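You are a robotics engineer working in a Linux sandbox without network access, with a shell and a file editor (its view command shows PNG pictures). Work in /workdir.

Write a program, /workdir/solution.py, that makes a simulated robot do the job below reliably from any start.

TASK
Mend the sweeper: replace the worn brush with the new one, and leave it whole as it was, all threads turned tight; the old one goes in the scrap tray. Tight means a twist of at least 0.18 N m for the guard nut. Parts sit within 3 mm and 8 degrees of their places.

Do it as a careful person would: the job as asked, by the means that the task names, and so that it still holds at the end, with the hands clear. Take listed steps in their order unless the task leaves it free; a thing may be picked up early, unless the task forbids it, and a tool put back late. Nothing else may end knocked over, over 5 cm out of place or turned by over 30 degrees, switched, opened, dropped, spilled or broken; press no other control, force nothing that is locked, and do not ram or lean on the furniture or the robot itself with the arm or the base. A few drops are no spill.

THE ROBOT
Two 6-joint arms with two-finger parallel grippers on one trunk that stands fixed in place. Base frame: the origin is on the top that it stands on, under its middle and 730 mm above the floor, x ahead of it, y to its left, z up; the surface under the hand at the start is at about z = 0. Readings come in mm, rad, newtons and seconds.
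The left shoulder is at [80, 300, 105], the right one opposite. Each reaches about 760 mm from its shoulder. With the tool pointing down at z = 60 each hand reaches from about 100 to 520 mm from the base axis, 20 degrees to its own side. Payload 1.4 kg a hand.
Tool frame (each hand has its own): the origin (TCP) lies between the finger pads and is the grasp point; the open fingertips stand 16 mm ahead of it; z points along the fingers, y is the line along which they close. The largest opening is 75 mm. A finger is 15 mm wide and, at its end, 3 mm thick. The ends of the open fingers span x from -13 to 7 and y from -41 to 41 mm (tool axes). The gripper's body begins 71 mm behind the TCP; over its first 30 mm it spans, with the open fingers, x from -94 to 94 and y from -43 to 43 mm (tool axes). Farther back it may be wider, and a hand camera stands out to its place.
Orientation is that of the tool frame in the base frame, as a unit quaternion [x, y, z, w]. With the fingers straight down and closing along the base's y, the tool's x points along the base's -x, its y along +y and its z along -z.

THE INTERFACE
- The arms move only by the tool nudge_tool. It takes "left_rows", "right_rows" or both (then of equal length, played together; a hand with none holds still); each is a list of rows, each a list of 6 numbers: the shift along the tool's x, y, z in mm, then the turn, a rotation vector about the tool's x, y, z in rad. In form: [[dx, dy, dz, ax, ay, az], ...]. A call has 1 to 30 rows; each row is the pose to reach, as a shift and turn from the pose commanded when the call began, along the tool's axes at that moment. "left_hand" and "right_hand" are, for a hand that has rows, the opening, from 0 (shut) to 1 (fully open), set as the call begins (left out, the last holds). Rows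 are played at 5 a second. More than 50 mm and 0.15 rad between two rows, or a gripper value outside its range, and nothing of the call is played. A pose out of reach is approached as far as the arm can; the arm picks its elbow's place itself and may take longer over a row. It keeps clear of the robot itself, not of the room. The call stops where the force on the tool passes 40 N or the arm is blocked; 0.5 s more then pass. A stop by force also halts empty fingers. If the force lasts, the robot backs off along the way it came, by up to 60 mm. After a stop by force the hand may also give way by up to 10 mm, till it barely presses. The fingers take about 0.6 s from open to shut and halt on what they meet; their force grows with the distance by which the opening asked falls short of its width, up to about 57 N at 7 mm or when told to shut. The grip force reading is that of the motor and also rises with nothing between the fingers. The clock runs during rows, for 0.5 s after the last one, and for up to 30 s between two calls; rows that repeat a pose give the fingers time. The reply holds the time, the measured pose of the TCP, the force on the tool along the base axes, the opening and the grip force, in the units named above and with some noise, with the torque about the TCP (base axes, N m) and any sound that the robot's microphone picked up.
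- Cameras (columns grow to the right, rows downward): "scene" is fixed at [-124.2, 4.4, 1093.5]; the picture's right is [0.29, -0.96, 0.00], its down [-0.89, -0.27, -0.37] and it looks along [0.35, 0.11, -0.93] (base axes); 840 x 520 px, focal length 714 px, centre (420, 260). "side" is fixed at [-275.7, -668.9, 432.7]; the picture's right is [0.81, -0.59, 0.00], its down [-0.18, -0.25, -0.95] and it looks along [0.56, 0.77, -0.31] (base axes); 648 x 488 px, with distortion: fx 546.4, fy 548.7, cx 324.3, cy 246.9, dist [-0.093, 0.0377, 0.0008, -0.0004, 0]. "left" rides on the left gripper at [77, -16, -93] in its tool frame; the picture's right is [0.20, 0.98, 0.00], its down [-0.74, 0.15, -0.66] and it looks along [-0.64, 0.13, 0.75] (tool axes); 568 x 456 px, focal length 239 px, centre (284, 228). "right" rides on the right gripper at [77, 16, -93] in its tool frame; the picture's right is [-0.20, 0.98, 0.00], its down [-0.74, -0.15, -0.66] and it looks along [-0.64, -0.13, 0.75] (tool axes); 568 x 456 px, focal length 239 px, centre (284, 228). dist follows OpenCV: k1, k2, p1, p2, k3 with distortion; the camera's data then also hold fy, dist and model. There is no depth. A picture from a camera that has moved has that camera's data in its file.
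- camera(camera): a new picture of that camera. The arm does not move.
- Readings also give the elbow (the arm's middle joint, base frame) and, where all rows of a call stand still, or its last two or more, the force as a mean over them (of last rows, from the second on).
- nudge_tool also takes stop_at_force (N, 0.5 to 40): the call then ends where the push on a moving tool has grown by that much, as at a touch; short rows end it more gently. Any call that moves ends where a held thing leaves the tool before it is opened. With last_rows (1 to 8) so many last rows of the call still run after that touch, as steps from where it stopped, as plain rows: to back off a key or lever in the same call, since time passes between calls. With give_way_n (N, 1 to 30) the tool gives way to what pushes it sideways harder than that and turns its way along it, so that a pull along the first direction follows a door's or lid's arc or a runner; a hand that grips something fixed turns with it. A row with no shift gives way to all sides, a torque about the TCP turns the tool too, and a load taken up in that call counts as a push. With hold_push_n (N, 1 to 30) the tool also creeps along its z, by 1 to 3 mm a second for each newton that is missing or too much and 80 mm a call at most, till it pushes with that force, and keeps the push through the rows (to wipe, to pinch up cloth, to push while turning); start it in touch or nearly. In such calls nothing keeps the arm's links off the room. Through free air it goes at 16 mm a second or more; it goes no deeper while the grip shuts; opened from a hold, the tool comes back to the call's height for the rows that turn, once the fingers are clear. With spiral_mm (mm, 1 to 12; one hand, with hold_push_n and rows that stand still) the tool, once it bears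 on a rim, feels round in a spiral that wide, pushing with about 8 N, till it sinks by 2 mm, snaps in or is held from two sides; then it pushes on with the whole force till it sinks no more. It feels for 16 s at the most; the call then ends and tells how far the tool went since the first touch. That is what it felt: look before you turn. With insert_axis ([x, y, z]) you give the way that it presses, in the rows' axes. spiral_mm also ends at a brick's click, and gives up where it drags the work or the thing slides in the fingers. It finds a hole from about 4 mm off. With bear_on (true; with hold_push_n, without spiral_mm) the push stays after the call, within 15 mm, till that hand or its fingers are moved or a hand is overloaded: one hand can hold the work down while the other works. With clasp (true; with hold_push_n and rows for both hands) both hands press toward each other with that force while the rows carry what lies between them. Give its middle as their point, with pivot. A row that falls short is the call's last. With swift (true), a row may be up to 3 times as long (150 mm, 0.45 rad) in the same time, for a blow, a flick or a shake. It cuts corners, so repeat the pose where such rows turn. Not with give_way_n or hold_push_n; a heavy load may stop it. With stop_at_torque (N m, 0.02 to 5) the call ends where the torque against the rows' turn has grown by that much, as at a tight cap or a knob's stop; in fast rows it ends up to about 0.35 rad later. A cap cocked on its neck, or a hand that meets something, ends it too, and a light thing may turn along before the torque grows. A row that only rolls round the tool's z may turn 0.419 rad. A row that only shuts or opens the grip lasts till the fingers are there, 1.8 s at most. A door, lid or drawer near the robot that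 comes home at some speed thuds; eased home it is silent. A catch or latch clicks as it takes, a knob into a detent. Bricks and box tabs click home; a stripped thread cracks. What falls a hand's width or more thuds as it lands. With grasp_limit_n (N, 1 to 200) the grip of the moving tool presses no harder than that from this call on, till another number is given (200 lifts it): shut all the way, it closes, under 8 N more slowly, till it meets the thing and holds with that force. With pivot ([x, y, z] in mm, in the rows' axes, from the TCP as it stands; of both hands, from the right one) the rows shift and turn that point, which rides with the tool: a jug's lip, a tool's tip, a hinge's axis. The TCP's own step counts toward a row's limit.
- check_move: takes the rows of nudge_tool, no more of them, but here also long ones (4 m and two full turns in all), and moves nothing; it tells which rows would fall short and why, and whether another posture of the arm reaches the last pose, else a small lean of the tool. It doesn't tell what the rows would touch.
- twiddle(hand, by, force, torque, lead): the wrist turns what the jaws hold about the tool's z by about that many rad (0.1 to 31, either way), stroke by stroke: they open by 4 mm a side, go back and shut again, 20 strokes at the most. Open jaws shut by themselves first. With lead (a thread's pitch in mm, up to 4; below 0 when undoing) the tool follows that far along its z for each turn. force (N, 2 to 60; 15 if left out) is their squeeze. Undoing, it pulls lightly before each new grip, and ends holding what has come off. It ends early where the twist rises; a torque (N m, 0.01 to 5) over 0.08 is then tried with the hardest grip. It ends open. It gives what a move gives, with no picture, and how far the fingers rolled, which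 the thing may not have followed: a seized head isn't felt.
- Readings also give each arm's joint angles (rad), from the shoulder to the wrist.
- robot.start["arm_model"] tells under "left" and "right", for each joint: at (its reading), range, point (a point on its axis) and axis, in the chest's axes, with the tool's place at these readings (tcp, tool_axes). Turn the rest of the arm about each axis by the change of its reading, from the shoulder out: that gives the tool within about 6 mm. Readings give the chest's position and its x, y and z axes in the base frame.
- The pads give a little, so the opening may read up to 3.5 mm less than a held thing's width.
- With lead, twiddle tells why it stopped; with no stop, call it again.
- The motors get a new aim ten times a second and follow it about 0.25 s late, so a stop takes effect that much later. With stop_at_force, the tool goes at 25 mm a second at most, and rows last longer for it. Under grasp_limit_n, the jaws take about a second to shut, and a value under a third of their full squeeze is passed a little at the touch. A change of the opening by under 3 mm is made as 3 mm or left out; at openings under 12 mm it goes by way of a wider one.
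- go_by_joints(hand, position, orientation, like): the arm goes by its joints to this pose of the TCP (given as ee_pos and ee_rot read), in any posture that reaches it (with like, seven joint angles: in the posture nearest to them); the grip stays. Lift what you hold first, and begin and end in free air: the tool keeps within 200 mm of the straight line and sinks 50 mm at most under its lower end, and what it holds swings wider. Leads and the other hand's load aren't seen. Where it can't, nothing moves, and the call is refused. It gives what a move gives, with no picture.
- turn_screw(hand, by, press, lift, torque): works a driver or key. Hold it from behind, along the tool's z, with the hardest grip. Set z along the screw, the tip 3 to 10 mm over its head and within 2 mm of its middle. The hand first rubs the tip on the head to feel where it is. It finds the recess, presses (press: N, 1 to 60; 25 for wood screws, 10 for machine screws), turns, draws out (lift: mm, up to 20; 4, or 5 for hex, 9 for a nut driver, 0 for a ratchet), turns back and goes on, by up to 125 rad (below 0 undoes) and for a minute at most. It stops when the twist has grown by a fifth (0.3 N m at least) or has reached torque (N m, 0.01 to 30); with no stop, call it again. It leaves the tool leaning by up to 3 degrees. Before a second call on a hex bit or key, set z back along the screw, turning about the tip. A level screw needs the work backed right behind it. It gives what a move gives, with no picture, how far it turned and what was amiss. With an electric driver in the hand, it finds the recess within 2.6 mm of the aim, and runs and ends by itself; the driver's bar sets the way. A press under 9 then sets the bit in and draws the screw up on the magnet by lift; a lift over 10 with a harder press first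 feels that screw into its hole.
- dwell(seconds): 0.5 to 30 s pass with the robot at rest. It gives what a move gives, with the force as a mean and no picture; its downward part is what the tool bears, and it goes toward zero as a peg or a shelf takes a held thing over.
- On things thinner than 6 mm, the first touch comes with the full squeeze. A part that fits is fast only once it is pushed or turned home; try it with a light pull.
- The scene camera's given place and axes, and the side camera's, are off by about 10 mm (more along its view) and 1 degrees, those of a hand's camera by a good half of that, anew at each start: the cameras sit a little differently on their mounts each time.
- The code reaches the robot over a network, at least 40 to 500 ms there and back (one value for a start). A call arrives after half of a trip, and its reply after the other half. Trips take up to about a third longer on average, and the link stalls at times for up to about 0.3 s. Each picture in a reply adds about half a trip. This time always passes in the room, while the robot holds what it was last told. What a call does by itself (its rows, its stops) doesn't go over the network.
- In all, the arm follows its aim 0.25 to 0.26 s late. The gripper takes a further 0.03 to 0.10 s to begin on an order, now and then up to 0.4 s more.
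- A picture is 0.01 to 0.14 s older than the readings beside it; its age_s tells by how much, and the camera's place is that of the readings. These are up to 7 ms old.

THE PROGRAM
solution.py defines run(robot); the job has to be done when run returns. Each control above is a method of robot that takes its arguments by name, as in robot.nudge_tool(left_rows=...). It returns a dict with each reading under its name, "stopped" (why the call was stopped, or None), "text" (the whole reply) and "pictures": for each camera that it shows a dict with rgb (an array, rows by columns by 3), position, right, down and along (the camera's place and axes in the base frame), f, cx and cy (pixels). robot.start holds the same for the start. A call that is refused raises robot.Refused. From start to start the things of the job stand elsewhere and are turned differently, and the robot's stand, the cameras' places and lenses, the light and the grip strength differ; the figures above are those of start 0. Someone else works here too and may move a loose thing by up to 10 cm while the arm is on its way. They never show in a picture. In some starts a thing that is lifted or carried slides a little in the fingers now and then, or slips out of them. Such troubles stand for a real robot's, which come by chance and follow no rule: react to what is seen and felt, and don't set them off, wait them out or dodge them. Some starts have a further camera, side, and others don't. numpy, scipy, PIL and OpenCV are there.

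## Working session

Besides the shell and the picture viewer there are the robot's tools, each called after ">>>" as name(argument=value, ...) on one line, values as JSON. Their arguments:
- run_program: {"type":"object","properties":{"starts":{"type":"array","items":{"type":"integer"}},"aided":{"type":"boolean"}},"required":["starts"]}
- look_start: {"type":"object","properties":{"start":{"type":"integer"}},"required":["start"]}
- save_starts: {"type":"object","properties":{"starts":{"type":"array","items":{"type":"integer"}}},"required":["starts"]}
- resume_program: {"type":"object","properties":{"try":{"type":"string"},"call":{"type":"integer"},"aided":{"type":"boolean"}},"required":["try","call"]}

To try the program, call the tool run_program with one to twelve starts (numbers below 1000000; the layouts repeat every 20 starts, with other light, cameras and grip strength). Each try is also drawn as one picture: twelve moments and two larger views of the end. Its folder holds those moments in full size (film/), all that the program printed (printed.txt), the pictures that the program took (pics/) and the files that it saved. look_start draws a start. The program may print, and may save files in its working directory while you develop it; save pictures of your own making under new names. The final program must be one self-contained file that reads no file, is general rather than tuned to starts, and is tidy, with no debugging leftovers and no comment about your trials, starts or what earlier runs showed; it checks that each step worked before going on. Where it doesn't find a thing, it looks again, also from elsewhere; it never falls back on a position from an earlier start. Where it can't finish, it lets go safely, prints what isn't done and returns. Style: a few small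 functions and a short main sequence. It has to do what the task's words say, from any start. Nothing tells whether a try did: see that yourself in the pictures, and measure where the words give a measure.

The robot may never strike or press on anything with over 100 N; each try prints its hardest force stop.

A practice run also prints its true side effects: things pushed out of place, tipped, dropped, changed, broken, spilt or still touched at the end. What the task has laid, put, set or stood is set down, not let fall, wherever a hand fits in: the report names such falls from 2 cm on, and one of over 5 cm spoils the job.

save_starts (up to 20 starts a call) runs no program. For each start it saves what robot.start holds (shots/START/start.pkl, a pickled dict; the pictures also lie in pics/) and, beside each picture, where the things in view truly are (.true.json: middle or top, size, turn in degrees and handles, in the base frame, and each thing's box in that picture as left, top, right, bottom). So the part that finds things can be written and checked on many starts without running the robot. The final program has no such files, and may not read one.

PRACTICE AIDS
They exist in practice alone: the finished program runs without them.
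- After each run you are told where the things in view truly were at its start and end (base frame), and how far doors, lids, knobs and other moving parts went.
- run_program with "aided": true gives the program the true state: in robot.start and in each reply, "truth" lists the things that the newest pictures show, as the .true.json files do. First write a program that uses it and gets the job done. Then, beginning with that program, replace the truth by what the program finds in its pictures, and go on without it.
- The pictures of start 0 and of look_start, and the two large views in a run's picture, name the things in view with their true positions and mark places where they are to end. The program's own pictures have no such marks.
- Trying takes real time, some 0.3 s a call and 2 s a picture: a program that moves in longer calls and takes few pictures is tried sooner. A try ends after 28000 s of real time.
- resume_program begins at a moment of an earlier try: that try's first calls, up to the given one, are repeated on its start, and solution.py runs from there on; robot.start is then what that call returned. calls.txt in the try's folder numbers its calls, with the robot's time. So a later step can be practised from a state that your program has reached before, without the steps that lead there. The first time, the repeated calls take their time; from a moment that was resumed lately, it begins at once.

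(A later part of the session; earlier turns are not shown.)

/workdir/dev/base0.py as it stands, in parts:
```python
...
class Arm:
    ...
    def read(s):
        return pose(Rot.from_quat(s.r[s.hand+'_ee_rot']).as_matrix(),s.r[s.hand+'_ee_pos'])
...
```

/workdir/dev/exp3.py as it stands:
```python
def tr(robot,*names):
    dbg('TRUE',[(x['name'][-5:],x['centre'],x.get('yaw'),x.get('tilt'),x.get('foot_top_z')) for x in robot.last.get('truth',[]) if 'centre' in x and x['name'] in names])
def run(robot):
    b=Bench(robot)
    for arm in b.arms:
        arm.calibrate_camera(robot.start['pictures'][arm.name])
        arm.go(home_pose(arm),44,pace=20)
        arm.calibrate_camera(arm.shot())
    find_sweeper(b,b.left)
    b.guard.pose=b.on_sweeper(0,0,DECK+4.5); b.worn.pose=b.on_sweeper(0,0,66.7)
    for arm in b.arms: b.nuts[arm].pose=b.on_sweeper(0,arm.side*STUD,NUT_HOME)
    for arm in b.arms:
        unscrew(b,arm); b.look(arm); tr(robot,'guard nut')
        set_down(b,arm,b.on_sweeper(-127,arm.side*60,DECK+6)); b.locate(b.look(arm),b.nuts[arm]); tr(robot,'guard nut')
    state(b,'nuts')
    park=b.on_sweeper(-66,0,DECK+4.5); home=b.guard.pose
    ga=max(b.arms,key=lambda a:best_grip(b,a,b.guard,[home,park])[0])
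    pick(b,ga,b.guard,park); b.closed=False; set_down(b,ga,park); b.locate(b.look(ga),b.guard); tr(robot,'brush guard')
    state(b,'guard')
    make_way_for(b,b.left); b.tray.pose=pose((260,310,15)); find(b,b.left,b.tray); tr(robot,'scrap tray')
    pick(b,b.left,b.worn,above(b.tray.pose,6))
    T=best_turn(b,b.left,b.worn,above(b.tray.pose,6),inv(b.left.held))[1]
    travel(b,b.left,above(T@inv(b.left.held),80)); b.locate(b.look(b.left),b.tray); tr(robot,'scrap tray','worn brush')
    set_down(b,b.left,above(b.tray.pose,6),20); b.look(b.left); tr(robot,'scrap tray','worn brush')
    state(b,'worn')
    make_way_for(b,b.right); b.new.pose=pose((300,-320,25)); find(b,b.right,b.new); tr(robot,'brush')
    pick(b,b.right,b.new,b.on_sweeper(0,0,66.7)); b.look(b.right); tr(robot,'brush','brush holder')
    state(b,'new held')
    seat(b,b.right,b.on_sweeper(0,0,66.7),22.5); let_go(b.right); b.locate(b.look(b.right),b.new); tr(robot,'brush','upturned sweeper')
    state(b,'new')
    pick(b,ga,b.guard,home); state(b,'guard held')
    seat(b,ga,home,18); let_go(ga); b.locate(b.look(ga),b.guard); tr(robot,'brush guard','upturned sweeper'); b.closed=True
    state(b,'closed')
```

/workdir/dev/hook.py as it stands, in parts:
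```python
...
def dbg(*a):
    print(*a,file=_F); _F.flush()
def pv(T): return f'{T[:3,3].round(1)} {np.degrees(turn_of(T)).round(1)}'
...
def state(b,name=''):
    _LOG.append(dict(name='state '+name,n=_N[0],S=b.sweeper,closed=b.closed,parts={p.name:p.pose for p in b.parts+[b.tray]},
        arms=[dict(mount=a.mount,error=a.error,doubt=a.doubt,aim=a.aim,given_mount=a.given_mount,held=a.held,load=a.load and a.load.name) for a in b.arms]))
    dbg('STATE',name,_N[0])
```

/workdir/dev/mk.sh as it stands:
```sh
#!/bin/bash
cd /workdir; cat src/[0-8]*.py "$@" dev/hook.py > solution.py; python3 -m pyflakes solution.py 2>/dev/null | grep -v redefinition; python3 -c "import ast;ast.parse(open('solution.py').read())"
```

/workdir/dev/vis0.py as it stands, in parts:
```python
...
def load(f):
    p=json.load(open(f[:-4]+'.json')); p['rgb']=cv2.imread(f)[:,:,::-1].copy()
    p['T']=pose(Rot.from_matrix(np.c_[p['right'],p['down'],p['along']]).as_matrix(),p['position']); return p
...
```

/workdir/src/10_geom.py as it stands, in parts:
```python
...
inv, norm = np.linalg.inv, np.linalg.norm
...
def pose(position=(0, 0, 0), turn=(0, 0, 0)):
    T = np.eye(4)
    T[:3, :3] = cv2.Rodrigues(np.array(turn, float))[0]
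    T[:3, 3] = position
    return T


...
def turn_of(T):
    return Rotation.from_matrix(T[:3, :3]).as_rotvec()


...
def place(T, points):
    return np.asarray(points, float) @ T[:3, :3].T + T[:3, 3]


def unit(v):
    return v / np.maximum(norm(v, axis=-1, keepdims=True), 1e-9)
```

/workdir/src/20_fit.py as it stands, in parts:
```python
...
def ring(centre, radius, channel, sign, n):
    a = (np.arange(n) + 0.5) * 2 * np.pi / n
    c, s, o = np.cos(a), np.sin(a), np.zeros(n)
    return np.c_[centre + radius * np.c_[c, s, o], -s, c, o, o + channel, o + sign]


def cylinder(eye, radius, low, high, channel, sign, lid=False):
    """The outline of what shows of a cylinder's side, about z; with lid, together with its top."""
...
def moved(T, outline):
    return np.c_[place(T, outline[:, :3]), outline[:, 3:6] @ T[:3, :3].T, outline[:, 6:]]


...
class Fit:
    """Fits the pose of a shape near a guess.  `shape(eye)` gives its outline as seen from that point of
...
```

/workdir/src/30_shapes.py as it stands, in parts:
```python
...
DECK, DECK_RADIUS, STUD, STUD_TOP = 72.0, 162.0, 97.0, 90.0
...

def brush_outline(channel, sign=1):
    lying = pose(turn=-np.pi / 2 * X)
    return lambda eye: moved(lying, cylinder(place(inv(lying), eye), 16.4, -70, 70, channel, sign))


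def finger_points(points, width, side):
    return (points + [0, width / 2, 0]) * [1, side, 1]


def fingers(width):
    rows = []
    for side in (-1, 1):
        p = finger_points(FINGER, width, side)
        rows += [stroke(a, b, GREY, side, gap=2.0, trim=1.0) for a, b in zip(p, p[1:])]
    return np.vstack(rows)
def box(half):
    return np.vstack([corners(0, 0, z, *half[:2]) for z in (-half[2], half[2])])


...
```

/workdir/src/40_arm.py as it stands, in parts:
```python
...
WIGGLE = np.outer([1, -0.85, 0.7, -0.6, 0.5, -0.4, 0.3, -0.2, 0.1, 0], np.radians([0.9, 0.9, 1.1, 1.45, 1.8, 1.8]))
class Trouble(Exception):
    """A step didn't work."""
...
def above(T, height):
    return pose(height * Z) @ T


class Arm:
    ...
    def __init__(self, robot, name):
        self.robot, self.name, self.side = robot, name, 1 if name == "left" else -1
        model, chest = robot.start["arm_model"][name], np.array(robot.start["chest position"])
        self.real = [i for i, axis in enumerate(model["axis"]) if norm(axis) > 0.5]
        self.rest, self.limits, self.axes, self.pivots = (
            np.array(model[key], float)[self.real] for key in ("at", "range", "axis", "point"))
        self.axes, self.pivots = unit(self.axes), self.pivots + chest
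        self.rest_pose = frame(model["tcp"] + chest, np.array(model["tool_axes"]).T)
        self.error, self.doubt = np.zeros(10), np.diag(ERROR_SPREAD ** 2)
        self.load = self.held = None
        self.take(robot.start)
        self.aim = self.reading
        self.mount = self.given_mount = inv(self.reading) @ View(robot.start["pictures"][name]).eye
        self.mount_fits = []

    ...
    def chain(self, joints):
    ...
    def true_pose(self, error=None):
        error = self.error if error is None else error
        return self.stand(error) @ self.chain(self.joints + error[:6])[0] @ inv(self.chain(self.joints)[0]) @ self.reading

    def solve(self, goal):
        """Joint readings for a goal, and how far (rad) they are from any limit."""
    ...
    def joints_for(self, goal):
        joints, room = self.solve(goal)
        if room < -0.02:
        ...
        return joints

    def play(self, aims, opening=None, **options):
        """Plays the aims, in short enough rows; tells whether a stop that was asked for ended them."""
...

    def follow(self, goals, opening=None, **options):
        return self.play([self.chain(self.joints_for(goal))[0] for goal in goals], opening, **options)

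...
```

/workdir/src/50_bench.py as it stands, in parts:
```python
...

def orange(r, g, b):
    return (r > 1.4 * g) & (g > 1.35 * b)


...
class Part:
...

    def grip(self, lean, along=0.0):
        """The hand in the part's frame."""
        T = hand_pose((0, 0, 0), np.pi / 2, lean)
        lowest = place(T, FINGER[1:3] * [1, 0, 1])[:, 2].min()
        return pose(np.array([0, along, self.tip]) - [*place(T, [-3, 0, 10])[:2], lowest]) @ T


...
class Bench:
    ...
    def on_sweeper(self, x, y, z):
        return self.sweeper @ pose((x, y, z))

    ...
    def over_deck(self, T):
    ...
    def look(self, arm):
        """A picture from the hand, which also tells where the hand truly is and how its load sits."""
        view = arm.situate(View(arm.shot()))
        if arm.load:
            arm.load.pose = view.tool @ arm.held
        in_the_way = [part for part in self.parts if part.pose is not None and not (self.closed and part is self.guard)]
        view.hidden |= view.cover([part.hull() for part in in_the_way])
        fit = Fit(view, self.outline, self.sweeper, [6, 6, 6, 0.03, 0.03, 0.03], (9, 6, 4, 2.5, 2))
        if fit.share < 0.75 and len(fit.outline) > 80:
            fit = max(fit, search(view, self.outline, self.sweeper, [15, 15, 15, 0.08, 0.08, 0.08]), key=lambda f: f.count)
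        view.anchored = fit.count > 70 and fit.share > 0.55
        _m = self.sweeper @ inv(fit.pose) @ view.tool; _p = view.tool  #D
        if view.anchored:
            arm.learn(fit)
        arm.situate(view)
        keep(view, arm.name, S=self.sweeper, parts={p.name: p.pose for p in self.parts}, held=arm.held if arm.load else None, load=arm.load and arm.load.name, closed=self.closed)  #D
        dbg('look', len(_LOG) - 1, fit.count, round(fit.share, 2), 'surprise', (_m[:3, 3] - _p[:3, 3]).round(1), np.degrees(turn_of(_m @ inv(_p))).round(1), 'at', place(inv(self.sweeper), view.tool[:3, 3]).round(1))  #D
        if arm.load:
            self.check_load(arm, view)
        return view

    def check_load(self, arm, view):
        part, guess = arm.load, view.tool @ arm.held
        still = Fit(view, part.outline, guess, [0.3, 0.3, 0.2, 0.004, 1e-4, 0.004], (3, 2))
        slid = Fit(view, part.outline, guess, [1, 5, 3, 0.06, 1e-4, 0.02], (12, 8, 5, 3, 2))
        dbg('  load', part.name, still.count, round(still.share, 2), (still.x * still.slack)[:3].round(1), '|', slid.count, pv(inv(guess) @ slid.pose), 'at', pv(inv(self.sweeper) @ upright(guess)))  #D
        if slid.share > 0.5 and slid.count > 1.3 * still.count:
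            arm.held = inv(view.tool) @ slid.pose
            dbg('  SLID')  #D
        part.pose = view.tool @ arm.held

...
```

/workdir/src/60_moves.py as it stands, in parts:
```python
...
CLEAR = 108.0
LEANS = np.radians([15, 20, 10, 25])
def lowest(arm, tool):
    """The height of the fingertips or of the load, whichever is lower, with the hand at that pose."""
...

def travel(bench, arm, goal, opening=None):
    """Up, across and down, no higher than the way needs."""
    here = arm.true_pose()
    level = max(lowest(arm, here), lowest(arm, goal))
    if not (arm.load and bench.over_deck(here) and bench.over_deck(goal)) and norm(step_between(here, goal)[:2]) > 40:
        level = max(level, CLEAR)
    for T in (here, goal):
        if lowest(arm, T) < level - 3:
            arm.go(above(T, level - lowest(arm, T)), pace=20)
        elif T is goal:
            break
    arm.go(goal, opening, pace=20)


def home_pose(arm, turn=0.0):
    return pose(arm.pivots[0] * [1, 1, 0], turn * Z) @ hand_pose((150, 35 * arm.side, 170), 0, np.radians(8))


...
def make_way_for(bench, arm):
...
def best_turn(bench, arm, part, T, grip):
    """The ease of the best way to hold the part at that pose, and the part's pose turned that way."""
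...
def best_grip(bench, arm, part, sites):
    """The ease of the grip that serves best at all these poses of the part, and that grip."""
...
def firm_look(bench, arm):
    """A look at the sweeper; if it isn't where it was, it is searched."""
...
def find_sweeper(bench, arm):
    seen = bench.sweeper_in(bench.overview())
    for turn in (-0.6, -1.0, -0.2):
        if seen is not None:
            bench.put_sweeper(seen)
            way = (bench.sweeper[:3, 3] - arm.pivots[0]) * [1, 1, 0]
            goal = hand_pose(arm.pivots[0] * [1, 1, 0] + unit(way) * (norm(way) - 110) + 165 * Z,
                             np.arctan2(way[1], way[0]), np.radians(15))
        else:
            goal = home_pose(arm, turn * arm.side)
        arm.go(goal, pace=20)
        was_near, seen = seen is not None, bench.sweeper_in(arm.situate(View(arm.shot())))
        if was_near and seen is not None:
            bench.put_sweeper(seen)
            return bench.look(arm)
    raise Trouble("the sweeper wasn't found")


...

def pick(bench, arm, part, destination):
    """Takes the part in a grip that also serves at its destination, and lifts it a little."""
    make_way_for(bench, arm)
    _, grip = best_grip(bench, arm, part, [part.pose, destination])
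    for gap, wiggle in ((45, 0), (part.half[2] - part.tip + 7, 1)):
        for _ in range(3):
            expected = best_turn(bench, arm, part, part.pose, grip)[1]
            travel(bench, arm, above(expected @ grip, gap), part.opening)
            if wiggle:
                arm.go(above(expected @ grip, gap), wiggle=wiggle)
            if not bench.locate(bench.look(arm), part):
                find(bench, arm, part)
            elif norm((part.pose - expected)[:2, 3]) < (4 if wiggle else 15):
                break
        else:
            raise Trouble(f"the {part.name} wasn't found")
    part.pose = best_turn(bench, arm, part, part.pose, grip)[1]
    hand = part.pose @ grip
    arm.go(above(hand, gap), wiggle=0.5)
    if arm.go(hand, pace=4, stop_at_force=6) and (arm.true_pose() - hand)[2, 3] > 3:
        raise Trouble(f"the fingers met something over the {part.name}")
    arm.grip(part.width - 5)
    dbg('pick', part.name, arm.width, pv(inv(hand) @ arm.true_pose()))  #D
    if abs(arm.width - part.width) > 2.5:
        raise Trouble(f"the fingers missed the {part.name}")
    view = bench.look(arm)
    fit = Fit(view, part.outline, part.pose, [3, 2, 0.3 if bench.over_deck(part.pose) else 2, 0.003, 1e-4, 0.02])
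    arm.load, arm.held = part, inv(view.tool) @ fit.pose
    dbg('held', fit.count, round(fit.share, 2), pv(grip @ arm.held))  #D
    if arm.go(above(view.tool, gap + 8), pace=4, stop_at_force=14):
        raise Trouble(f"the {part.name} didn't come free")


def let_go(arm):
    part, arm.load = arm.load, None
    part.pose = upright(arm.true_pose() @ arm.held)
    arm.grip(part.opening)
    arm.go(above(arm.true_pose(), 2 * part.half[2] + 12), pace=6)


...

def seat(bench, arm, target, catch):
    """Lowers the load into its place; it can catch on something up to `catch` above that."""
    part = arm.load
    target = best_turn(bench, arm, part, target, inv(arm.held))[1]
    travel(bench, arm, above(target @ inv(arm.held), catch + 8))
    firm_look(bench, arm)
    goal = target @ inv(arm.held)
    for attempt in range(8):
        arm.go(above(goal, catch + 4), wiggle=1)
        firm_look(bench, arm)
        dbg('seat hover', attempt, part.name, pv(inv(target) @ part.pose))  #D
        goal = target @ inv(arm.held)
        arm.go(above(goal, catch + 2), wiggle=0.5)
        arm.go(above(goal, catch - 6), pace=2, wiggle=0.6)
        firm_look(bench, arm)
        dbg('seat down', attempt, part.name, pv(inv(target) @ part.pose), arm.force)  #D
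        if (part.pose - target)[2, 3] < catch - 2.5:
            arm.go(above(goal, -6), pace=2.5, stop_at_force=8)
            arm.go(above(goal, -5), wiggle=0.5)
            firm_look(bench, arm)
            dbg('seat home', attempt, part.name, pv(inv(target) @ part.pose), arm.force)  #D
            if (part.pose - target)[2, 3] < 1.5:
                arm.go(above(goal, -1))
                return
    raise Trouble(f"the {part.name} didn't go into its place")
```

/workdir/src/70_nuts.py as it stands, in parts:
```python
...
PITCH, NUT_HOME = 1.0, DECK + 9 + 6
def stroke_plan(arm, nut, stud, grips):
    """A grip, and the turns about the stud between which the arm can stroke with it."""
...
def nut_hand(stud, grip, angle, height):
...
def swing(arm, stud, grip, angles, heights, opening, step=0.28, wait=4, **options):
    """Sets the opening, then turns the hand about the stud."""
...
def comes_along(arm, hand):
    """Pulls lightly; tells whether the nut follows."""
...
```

```bash
cd /workdir; python3 - <<'E'
s=open('src/30_shapes.py').read()
a=s.index('def brush_outline'); b=s.index('def finger_points')
s=s[:a]+'''def brush_outline(channel, sign=1):
    def outline(eye):
        lying = pose(turn=-np.pi / 2 * X)
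        eye = place(inv(lying), eye)
        rows, end, toward = [cylinder(eye, 16, -69, 69, channel, sign)], np.sign(eye[2]), unit(eye[:2])
        if abs(eye[2]) > 76:
            rim, pin = ring(68.3 * end * Z, 14.9, channel, sign * end, 48), ring(68.3 * end * Z, 4.8, channel, -sign * end, 20)
            behind = rim[:, :2] @ toward
            rows += [rim[(behind < 0) & (behind > -13.5)], pin[pin[:, :2] @ toward > 0]]
        return moved(lying, np.vstack(rows))
    return outline


'''+s[b:]
open('src/30_shapes.py','w').write(s)

s=open('src/40_arm.py').read()
a=s.index('    def follow'); b=s.index('    def grip')
s=s[:a]+'''    def aim_for(self, joints):
        return pose(self.sag) @ self.chain(joints)[0]

    def follow(self, goals, opening=None, **options):
        return self.play([self.aim_for(self.joints_for(goal)) for goal in goals], opening, **options)

    def go(self, goal, opening=None, pace=20.0, shake=0.0, wiggle=0.0, **options):
        """Goes by the joints at that pace (mm a row).  A shake on the way and a fading wiggle at the end
        free them of their friction."""
        joints, here = self.joints_for(goal), pose(-self.sag) @ self.aim
        end = self.chain(joints)[0]
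        start = self.joints + np.linalg.solve(self.chain(self.joints)[1], np.r_[
            here[:3, 3] - self.reading[:3, 3], turn_of(here @ inv(self.reading))])
        n = int(max(norm(end[:3, 3] - here[:3, 3]), abs(joints - start).max() * 220) / pace) + 1
        aims = [self.aim_for(start + (joints - start) * i / n + shake * WIGGLE[0] * (-1) ** (n + 1 - i)) for i in range(1, n + 1)]
        for aim, level in zip(aims, np.linspace(here[2, 3], end[2, 3], n + 1)[1:] * (not shake)):
            aim[2, 3] = max(aim[2, 3], level)
        if wiggle:
            aims += [self.aim_for(joints + wiggle * row) for row in WIGGLE]
        return self.play(aims, opening, **options)

    def settle(self, goal):
        """Comes to rest at a goal in free air, and notes how far the arm hangs off its aim there."""
        self.go(goal, pace=8, wiggle=1.0)
        dbg('  settle', (self.aim - self.reading)[:3, 3].round(1), self.sag.round(1))  #D
        self.sag = self.sag + 0.6 * (np.clip((self.aim - self.reading)[:3, 3], -8, 8) - self.sag)

'''+s[b:]
s=s.replace("        self.load = self.held = None\n","        self.load, self.held, self.sag = None, None, np.zeros(3)\n")
open('src/40_arm.py','w').write(s)

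s=open('src/50_bench.py').read()
s=s.replace('''        slid = Fit(view, part.outline, guess, [1, 5, 3, 0.06, 1e-4, 0.02], (12, 8, 5, 3, 2))
''','''        starts = [guess] + [guess @ pose(y * Y, tilt * X) for y, tilt in SLIDES if still.share < 0.65]
        slid = max((Fit(view, part.outline, T, [1, 5, 3, 0.06, 1e-4, 0.02], (10, 7, 5, 3, 2)) for T in starts), key=lambda f: f.count)
''').replace('''def orange(''','''SLIDES = [(y, tilt) for y in (-12, -6, 0, 6, 12) for tilt in (-0.12, 0, 0.12)]


def orange(''',1)
s=s.replace("if slid.share > 0.5 and slid.count > 1.3 * still.count:","if slid.share > 0.55 and slid.count > (1.25 if part.is_round else 1.08) * still.count:")
s=s.replace("len(fit.outline) > 80:","len(fit.outline) > 80 and self.over_deck(view.tool):")
open('src/50_bench.py','w').write(s)

s=open('src/60_moves.py').read()
a=s.index('def travel'); b=s.index('def home_pose')
s=s[:a]+'''def travel(bench, arm, goal, opening=None):
    """Up, across and down, no higher than the way needs."""
    here = arm.true_pose()
    level = max(lowest(arm, here), lowest(arm, goal))
    if norm((goal - here)[:2, 3]) > 30 and not (arm.load and bench.over_deck(here) and bench.over_deck(goal)):
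        level = CLEAR + 6 * bool(arm.load)
    level = min(level, CLEAR + 6)
    if lowest(arm, here) < level - 4:
        arm.go(above(here, level - lowest(arm, here)), pace=15)
    if lowest(arm, goal) < level - 4:
        arm.go(above(goal, level - lowest(arm, goal)), opening)
        arm.go(goal, pace=8)
    else:
        arm.go(goal, opening)


'''+s[b:]
s=s.replace("arm.go(goal, pace=20)","arm.go(goal)")
s=s.replace('''def pick(bench, arm, part, destination):
    """Takes the part in a grip that also serves at its destination, and lifts it a little."""
    make_way_for(bench, arm)
    _, grip = best_grip(bench, arm, part, [part.pose, destination])
''','''def pick(bench, arm, part, grip):
    """Takes the part in that grip and lifts it a little."""
    make_way_for(bench, arm)
''')
s=s.replace('''                arm.go(above(expected @ grip, gap), wiggle=wiggle)
''','''                arm.settle(above(expected @ grip, gap))
''')
s=s.replace('''    arm.go(above(hand, gap), wiggle=0.5)
    if arm.go(hand, pace=4, stop_at_force=6) and (arm.true_pose() - hand)[2, 3] > 3:
''','''    arm.go(above(hand, gap), wiggle=0.5)
    arm.go(hand, pace=3, shake=0.4, wiggle=0.4)
    if (arm.true_pose() - hand)[2, 3] > 3:
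''')
s=s.replace("    arm.grip(part.width - 5)\n","    arm.grip(part.width - (5 if part.is_round else 7))\n")
s=s.replace("[3, 2, 0.3 if bench.over_deck(part.pose) else 2, 0.003, 1e-4, 0.02])","[3, 3, 0.3 if bench.over_deck(part.pose) else 3, 0.006, 1e-4, 0.02], (8, 6, 4, 2.5, 2))")
s=s.replace("arm.load, arm.held = part, inv(view.tool) @ fit.pose","arm.load, arm.held = part, inv(view.tool) @ (fit.pose if fit.share > 0.55 else part.pose)")
s=s.replace("    arm.grip(part.opening)\n","    arm.grip(part.opening)\n    arm.sag = np.zeros(3)\n")
a=s.index('def seat')
s=s[:a]+'''def hover(bench, arm, target, height):
    """Brings the load to rest squarely over its place."""
    for _ in range(4):
        arm.settle(above(target @ inv(arm.held), height))
        firm_look(bench, arm)
        dbg('hover', arm.load.name, pv(inv(target) @ arm.load.pose))  #D
        miss = place(arm.load.pose, box(arm.load.half)) - place(above(target, height), box(arm.load.half))
        if norm(miss[:, :2], axis=1).max() < 1.2 and abs(miss[:, 2]).max() < 3:
            return


def seat(bench, arm, target, catch):
    """Lowers the load into its place; it can catch on something up to `catch` above that."""
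    part = arm.load
    target = best_turn(bench, arm, part, target, inv(arm.held))[1]
    travel(bench, arm, above(target @ inv(arm.held), catch + 12))
    firm_look(bench, arm)
    for attempt in range(8):
        hover(bench, arm, target, catch + 5)
        goal = target @ inv(arm.held)
        arm.go(above(goal, catch - 6), pace=1.5, shake=0.4, wiggle=0.5)
        firm_look(bench, arm)
        dbg('seat down', attempt, part.name, pv(inv(target) @ part.pose), arm.force)  #D
        if place(inv(target) @ part.pose, [part.half[1] * Y, -part.half[1] * Y])[:, 2].max() < catch - 2.5:
            arm.go(above(goal, -5), pace=2.5, shake=0.4, wiggle=0.5)
            firm_look(bench, arm)
            dbg('seat home', attempt, part.name, pv(inv(target) @ part.pose), arm.force)  #D
            if (part.pose - target)[2, 3] < 2:
                arm.go(above(goal, -1))
                return
    raise Trouble(f"the {part.name} didn't go into its place")


'''
open('src/60_moves.py','w').write(s)
s=open('dev/exp3.py').read()
s=s.replace("pick(b,ga,b.guard,park)","pk(b,ga,b.guard,park)").replace("pick(b,b.left,b.worn","pk(b,b.left,b.worn").replace("pick(b,b.right","pk(b,b.right").replace("pick(b,ga,b.guard,home)","pk(b,ga,b.guard,home)")
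s=s.replace("def run(","def pk(b,a,p,d): pick(b,a,p,best_grip(b,a,p,[p.pose,d])[1])\ndef run(")
s+='''    for arm in b.arms:
        nut,stud=b.nuts[arm],b.on_sweeper(0,arm.side*STUD,NUT_HOME)
        grip,first,last=stroke_plan(arm,nut,stud,[nut.grip(l) for l in LEANS])
        pick(b,arm,nut,grip); state(b,'nut held')
        T=stud@pose(6*Z,last*Z)
        travel(b,arm,above(T@inv(arm.held),13)); firm_look(b,arm)
        hover(b,arm,T,7); grip=inv(arm.held)
        arm.go(above(T@grip,-4),pace=1.5,shake=0.4,wiggle=0.5); firm_look(b,arm); dbg('ON',pv(inv(T)@nut.pose),arm.force); tr(robot,'guard nut')
        h=6; rise=(last-first)/6.283
        for k in range(3):
            swing(arm,stud,grip,(last,first),(h-4,h-4-rise),nut.width-4.5,0.14); h-=rise
            b.look(arm); tr(robot,'guard nut')
            if comes_along(arm,nut_hand(stud,grip,first,h)):
                h+=rise; swing(arm,stud,grip,(first,last),(h-4,h-4),None,0.14); dbg('NOT ENGAGED')
            else: break
        arm.load=None; state(b,'engaged')
        while h>0.95:
            swing(arm,stud,grip,(first,last),(h,h),44)
            swing(arm,stud,grip,(last,first),(h,h-rise),nut.width-4.5,0.14,stop_at_torque=0.25); h-=rise
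            dbg('RUN',round(h,2),arm.torque,round(place(arm.true_pose(),inv(grip)[:3,3])[2]-87,1))
        b.look(arm); tr(robot,'guard nut'); state(b,'nearly')
        done=False
        for k in range(5):
            swing(arm,stud,grip,(first,last),(h,h),44); arm.grip(nut.width-4.5); a=last
            while a>first+0.1 and not done:
                a-=0.12; arm.follow([nut_hand(stud,grip,a,h)]*3); lag=turn_of(arm.aim@inv(arm.reading))[2]
                dbg('TQ',round(np.degrees(last-a)),arm.torque,round(np.degrees(lag),1))
                done=abs(arm.torque[2])>0.45
            h-=rise; b.look(arm); tr(robot,'guard nut')
            if done: break
        state(b,'tight'); arm.grip(44); arm.go(nut_hand(stud,grip,a,30),pace=6); b.look(arm); tr(robot,'guard nut')
'''
open('dev/exp3.py','w').write(s)
E
dev/mk.sh dev/exp3.py
```

```text
(no output)
```

>>> run_program(starts=[0,1,6,9], aided=true)

```text
start 0: the program crashed; ended at 353 s after 138 calls; force stops 0; side effects: none; picture: runs/007_start0/film.png
truly, at the start (base frame, mm): brush middle [294.0, -236.0, 25.0], turned -102.0 degrees; brush guard middle [300.0, 90.0, 77.0], turned -90.0 degrees; guard nut middle [300.0, 187.0, 87.0], turned -90.0 degrees; guard nut middle [300.0, -7.0, 87.0], turned -90.0 degrees; worn brush middle [300.0, 90.0, 67.0], turned -90.0 degrees; scrap tray top [210.0, 410.0, 4.0], turned -90.0 degrees; left drive wheel middle [268.0, 232.0, 67.0], turned to -0.0 degrees (shut 0.0, open 360.0); brush holder middle [293.0, -236.0, 13.0], turned -12.0 degrees; service leaflet middle [502.0, 459.0, 133.0], turned -86.0 degrees; upturned sweeper middle [300.0, 90.0, 49.0], turned -90.0 degrees; scrap tray middle [210.0, 410.0, 15.0], turned -90.0 degrees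; right drive wheel middle [268.0, -52.0, 67.0], turned to -0.0 degrees (shut 0.0, open 360.0); desk lamp middle [520.0, -699.0, 258.0], turned -30.0 degrees
truly, at the end (base frame, mm): brush middle [294.0, -236.0, 25.0], turned -102.0 degrees; brush guard middle [254.0, 89.0, 77.0], turned -90.0 degrees; guard nut middle [172.0, 150.0, 78.0], turned -127.0 degrees; guard nut middle [175.0, 30.0, 78.0], turned -62.0 degrees; worn brush middle [300.0, 90.0, 66.0], turned -90.0 degrees; scrap tray top [210.0, 410.0, 4.0], turned -90.0 degrees; upturned sweeper middle [300.0, 90.0, 49.0], turned -90.0 degrees; left drive wheel middle [267.0, 232.0, 67.0], turned to -0.0 degrees (shut 0.0, open 360.0); right drive wheel middle [268.0, -52.0, 67.0], turned to -0.0 degrees (shut 0.0, open 360.0); brush holder middle [293.0, -236.0, 13.0], turned -12.0 degrees; scrap tray middle [210.0, 410.0, 15.0], turned -90.0 degrees; cube bin middle [210.0, -720.0, 93.0], turned -90.0 degrees; service leaflet middle [502.0, 459.0, 133.0], turned -86.0 degrees
truly, parts that move: left drive wheel turns from 0 (shut) to 360 (open) degrees: -0 at the start, -0 to -0 on the way, -0 at the end; right drive wheel turns from 0 (shut) to 360 (open) degrees: -0 at the start, -0 to -0 on the way, -0 at the end
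Traceback (most recent call last):
  File "solution.py", line 1017, in run
    try: _run(_Spy(robot))
         ~~~~^^^^^^^^^^^^^
  File "solution.py", line 945, in run
    pk(b,ga,b.guard,park); b.closed=False; set_down(b,ga,park); b.locate(b.look(ga),b.guard); tr(robot,'brush guard')
                                           ~~~~~~~~^^^^^^^^^^^
  File "solution.py", line 809, in set_down
    travel(bench, arm, above(target @ inv(arm.held), gap))
    ~~~~~~^^^^^^^^^^^^^^^^^^^^^^^^^^^^^^^^^^^^^^^^^^^^^^^^
  File "solution.py", line 680, in travel
    arm.go(above(goal, level - lowest(arm, goal)), opening)
    ~~~~~~^^^^^^^^^^^^^^^^^^^^^^^^^^^^^^^^^^^^^^^^^^^^^^^^^
  File "solution.py", line 456, in go
    return self.play(aims, opening, **options)
           ~~~~~~~~~^^^^^^^^^^^^^^^^^^^^^^^^^^
  File "solution.py", line 430, in play
    raise Trouble(f"the {lost.name} slipped out")
<run_path>.Trouble: the guard slipped out

start 1: the program crashed; ended at 646 s after 263 calls; force stops 0; side effects: none; picture: runs/007_start1/film.png
truly, at the start (base frame, mm): brush middle [382.0, -344.0, 25.0], turned -96.0 degrees; brush guard middle [400.0, -60.0, 77.0], turned -90.0 degrees; guard nut middle [400.0, 37.0, 87.0], turned -90.0 degrees; guard nut middle [400.0, -157.0, 87.0], turned -90.0 degrees; worn brush middle [400.0, -60.0, 67.0], turned -90.0 degrees; scrap tray top [310.0, 260.0, 4.0], turned -90.0 degrees; right drive wheel middle [368.0, -202.0, 67.0], turned to -0.0 degrees (shut 0.0, open 360.0); brush holder middle [382.0, -344.0, 13.0], turned -6.0 degrees; scrap tray middle [310.0, 260.0, 15.0], turned -90.0 degrees; service leaflet middle [590.0, 309.0, 133.0], turned -91.0 degrees; left drive wheel middle [368.0, 82.0, 67.0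], turned to -0.0 degrees (shut 0.0, open 360.0); upturned sweeper middle [400.0, -60.0, 49.0], turned -90.0 degrees
truly, at the end (base frame, mm): brush middle [399.0, -60.0, 66.0], turned -90.0 degrees; brush guard middle [399.0, -61.0, 77.0], turned -90.0 degrees; guard nut middle [399.0, 37.0, 93.0], turned -66.0 degrees; guard nut middle [272.0, -120.0, 78.0], turned -63.0 degrees; worn brush middle [291.0, 242.0, 21.0], turned -106.0 degrees; scrap tray top [309.0, 260.0, 4.0], turned -90.0 degrees; left drive wheel middle [367.0, 82.0, 67.0], turned to 0.0 degrees (shut 0.0, open 360.0); upturned sweeper middle [399.0, -60.0, 49.0], turned -90.0 degrees; right drive wheel middle [367.0, -202.0, 67.0], turned to 0.0 degrees (shut 0.0, open 360.0); brush holder middle [381.0, -344.0, 13.0], turned -6.0 degrees; scrap tray middle [309.0, 260.0, 15.0], turned -90.0 degrees; service leaflet middle [590.0, 309.0, 133.0], turned -91.0 degrees
truly, parts that move: right drive wheel turns from 0 (shut) to 360 (open) degrees: -0 at the start, -0 to -0 on the way, 0 at the end; left drive wheel turns from 0 (shut) to 360 (open) degrees: -0 at the start, -0 to -0 on the way, 0 at the end
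Traceback (most recent call last):
  File "solution.py", line 1017, in run
    try: _run(_Spy(robot))
         ~~~~^^^^^^^^^^^^^
  File "solution.py", line 974, in run
    h+=rise; swing(arm,stud,grip,(first,last),(h-4,h-4),None,0.14); dbg('NOT ENGAGED')
             ~~~~~^^^^^^^^^^^^^^^^^^^^^^^^^^^^^^^^^^^^^^^^^^^^^^^^
  File "solution.py", line 887, in swing
    return arm.follow(goals, opening, swift=step > 0.15, **options)
           ~~~~~~~~~~^^^^^^^^^^^^^^^^^^^^^^^^^^^^^^^^^^^^^^^^^^^^^^
  File "solution.py", line 441, in follow
    return self.play([self.aim_for(self.joints_for(goal)) for goal in goals], opening, **options)
           ~~~~~~~~~^^^^^^^^^^^^^^^^^^^^^^^^^^^^^^^^^^^^^^^^^^^^^^^^^^^^^^^^^^^^^^^^^^^^^^^^^^^^^
  File "solution.py", line 430, in play
    raise Trouble(f"the {lost.name} slipped out")
<run_path>.Trouble: the left nut slipped out

start 6: the program crashed; ended at 457 s after 164 calls; force stops 0; side effects: none; picture: runs/007_start6/film.png
truly, at the start (base frame, mm): brush middle [358.0, -401.0, 25.0], turned -120.0 degrees; brush guard middle [400.0, -110.0, 77.0], turned -90.0 degrees; guard nut middle [400.0, -13.0, 87.0], turned -90.0 degrees; guard nut middle [400.0, -207.0, 87.0], turned -90.0 degrees; worn brush middle [400.0, -110.0, 67.0], turned -90.0 degrees; scrap tray top [310.0, 210.0, 4.0], turned -90.0 degrees; right drive wheel middle [368.0, -252.0, 67.0], turned to -0.0 degrees (shut 0.0, open 360.0); scrap tray middle [310.0, 210.0, 15.0], turned -90.0 degrees; brush holder middle [358.0, -401.0, 13.0], turned -30.0 degrees; service leaflet middle [592.0, 256.0, 133.0], turned -89.0 degrees; upturned sweeper middle [400.0, -110.0, 49.0], turned -90.0 degrees; left drive wheel middle [368.0, 32.0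, 67.0], turned to -0.0 degrees (shut 0.0, open 360.0)
truly, at the end (base frame, mm): brush middle [358.0, -401.0, 25.0], turned -120.0 degrees; brush guard middle [335.0, -108.0, 77.0], turned -89.0 degrees; guard nut middle [276.0, -54.0, 78.0], turned -49.0 degrees; guard nut middle [276.0, -169.0, 78.0], turned -76.0 degrees; worn brush middle [400.0, -111.0, 66.0], turned -90.0 degrees; scrap tray top [310.0, 210.0, 4.0], turned -90.0 degrees; right drive wheel middle [369.0, -252.0, 67.0], turned to -0.0 degrees (shut 0.0, open 360.0); brush holder middle [358.0, -401.0, 13.0], turned -30.0 degrees; scrap tray middle [310.0, 210.0, 15.0], turned -90.0 degrees; upturned sweeper middle [400.0, -110.0, 49.0], turned -90.0 degrees; left drive wheel middle [368.0, 32.0, 67.0], turned to -0.0 degrees (shut 0.0, open 360.0); service leaflet middle [592.0, 256.0, 133.0], turned -89.0 degrees
truly, parts that move: right drive wheel turns from 0 (shut) to 360 (open) degrees: -0 at the start, -0 to -0 on the way, -0 at the end; left drive wheel turns from 0 (shut) to 360 (open) degrees: -0 at the start, -0 to -0 on the way, -0 at the end
Traceback (most recent call last):
  File "solution.py", line 1017, in run
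    try: _run(_Spy(robot))
         ~~~~^^^^^^^^^^^^^
  File "solution.py", line 948, in run
    pk(b,b.left,b.worn,above(b.tray.pose,6))
    ~~^^^^^^^^^^^^^^^^^^^^^^^^^^^^^^^^^^^^^^
  File "solution.py", line 929, in pk
    def pk(b,a,p,d): pick(b,a,p,best_grip(b,a,p,[p.pose,d])[1])
                     ~~~~^^^^^^^^^^^^^^^^^^^^^^^^^^^^^^^^^^^^^^
  File "solution.py", line 774, in pick
    find(bench, arm, part)
    ~~~~^^^^^^^^^^^^^^^^^^
  File "solution.py", line 761, in find
    raise Trouble(f"the {part.name} wasn't found")
<run_path>.Trouble: the worn brush wasn't found

start 9: the program crashed; ended at 641 s after 264 calls; force stops 0; side effects: none; picture: runs/007_start9/film.png
truly, at the start (base frame, mm): brush middle [401.0, -297.0, 25.0], turned -57.0 degrees; brush guard middle [400.0, 40.0, 77.0], turned -90.0 degrees; guard nut middle [400.0, 137.0, 87.0], turned -90.0 degrees; guard nut middle [400.0, -57.0, 87.0], turned -90.0 degrees; worn brush middle [400.0, 40.0, 67.0], turned -90.0 degrees; scrap tray top [310.0, 360.0, 4.0], turned -90.0 degrees; brush holder middle [401.0, -298.0, 13.0], turned 33.0 degrees; left drive wheel middle [368.0, 182.0, 67.0], turned to -0.0 degrees (shut 0.0, open 360.0); scrap tray middle [310.0, 360.0, 15.0], turned -90.0 degrees; right drive wheel middle [368.0, -102.0, 67.0], turned to -0.0 degrees (shut 0.0, open 360.0); service leaflet middle [603.0, 405.0, 133.0], turned -88.0 degrees; upturned sweeper middle [400.0, 40.0, 49.0], turned -90.0 degrees
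truly, at the end (base frame, mm): brush middle [398.0, 39.0, 66.0], turned 90.0 degrees; brush guard middle [398.0, 38.0, 77.0], turned -90.0 degrees; guard nut middle [398.0, 135.0, 93.0], turned -145.0 degrees; guard nut middle [270.0, -22.0, 78.0], turned -52.0 degrees; worn brush middle [306.0, 349.0, 21.0], turned 89.0 degrees; scrap tray top [310.0, 360.0, 4.0], turned -90.0 degrees; left drive wheel middle [366.0, 180.0, 67.0], turned to 0.0 degrees (shut 0.0, open 360.0); upturned sweeper middle [398.0, 38.0, 49.0], turned -90.0 degrees; right drive wheel middle [366.0, -104.0, 67.0], turned to 0.5 degrees (shut 0.0, open 360.0); scrap tray middle [310.0, 360.0, 15.0], turned -90.0 degrees; brush holder middle [401.0, -297.0, 13.0], turned 33.0 degrees; service leaflet middle [603.0, 405.0, 133.0], turned -88.0 degrees
truly, parts that move: left drive wheel turns from 0 (shut) to 360 (open) degrees: -0 at the start, -0 to -0 on the way, 0 at the end; right drive wheel turns from 0 (shut) to 360 (open) degrees: -0 at the start, -0 to 0.5 on the way, 0.5 at the end
Traceback (most recent call last):
  File "solution.py", line 1017, in run
    try: _run(_Spy(robot))
         ~~~~^^^^^^^^^^^^^
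  File "solution.py", line 974, in run
    h+=rise; swing(arm,stud,grip,(first,last),(h-4,h-4),None,0.14); dbg('NOT ENGAGED')
             ~~~~~^^^^^^^^^^^^^^^^^^^^^^^^^^^^^^^^^^^^^^^^^^^^^^^^
  File "solution.py", line 887, in swing
    return arm.follow(goals, opening, swift=step > 0.15, **options)
           ~~~~~~~~~~^^^^^^^^^^^^^^^^^^^^^^^^^^^^^^^^^^^^^^^^^^^^^^
  File "solution.py", line 441, in follow
    return self.play([self.aim_for(self.joints_for(goal)) for goal in goals], opening, **options)
           ~~~~~~~~~^^^^^^^^^^^^^^^^^^^^^^^^^^^^^^^^^^^^^^^^^^^^^^^^^^^^^^^^^^^^^^^^^^^^^^^^^^^^^
  File "solution.py", line 432, in play
    raise Trouble(f"the {self.name} arm {reply['stopped']}")
<run_path>.Trouble: the left arm stopped in row 23 (left hand): the held thing left the tool; the commanded pose is now the measured one
```

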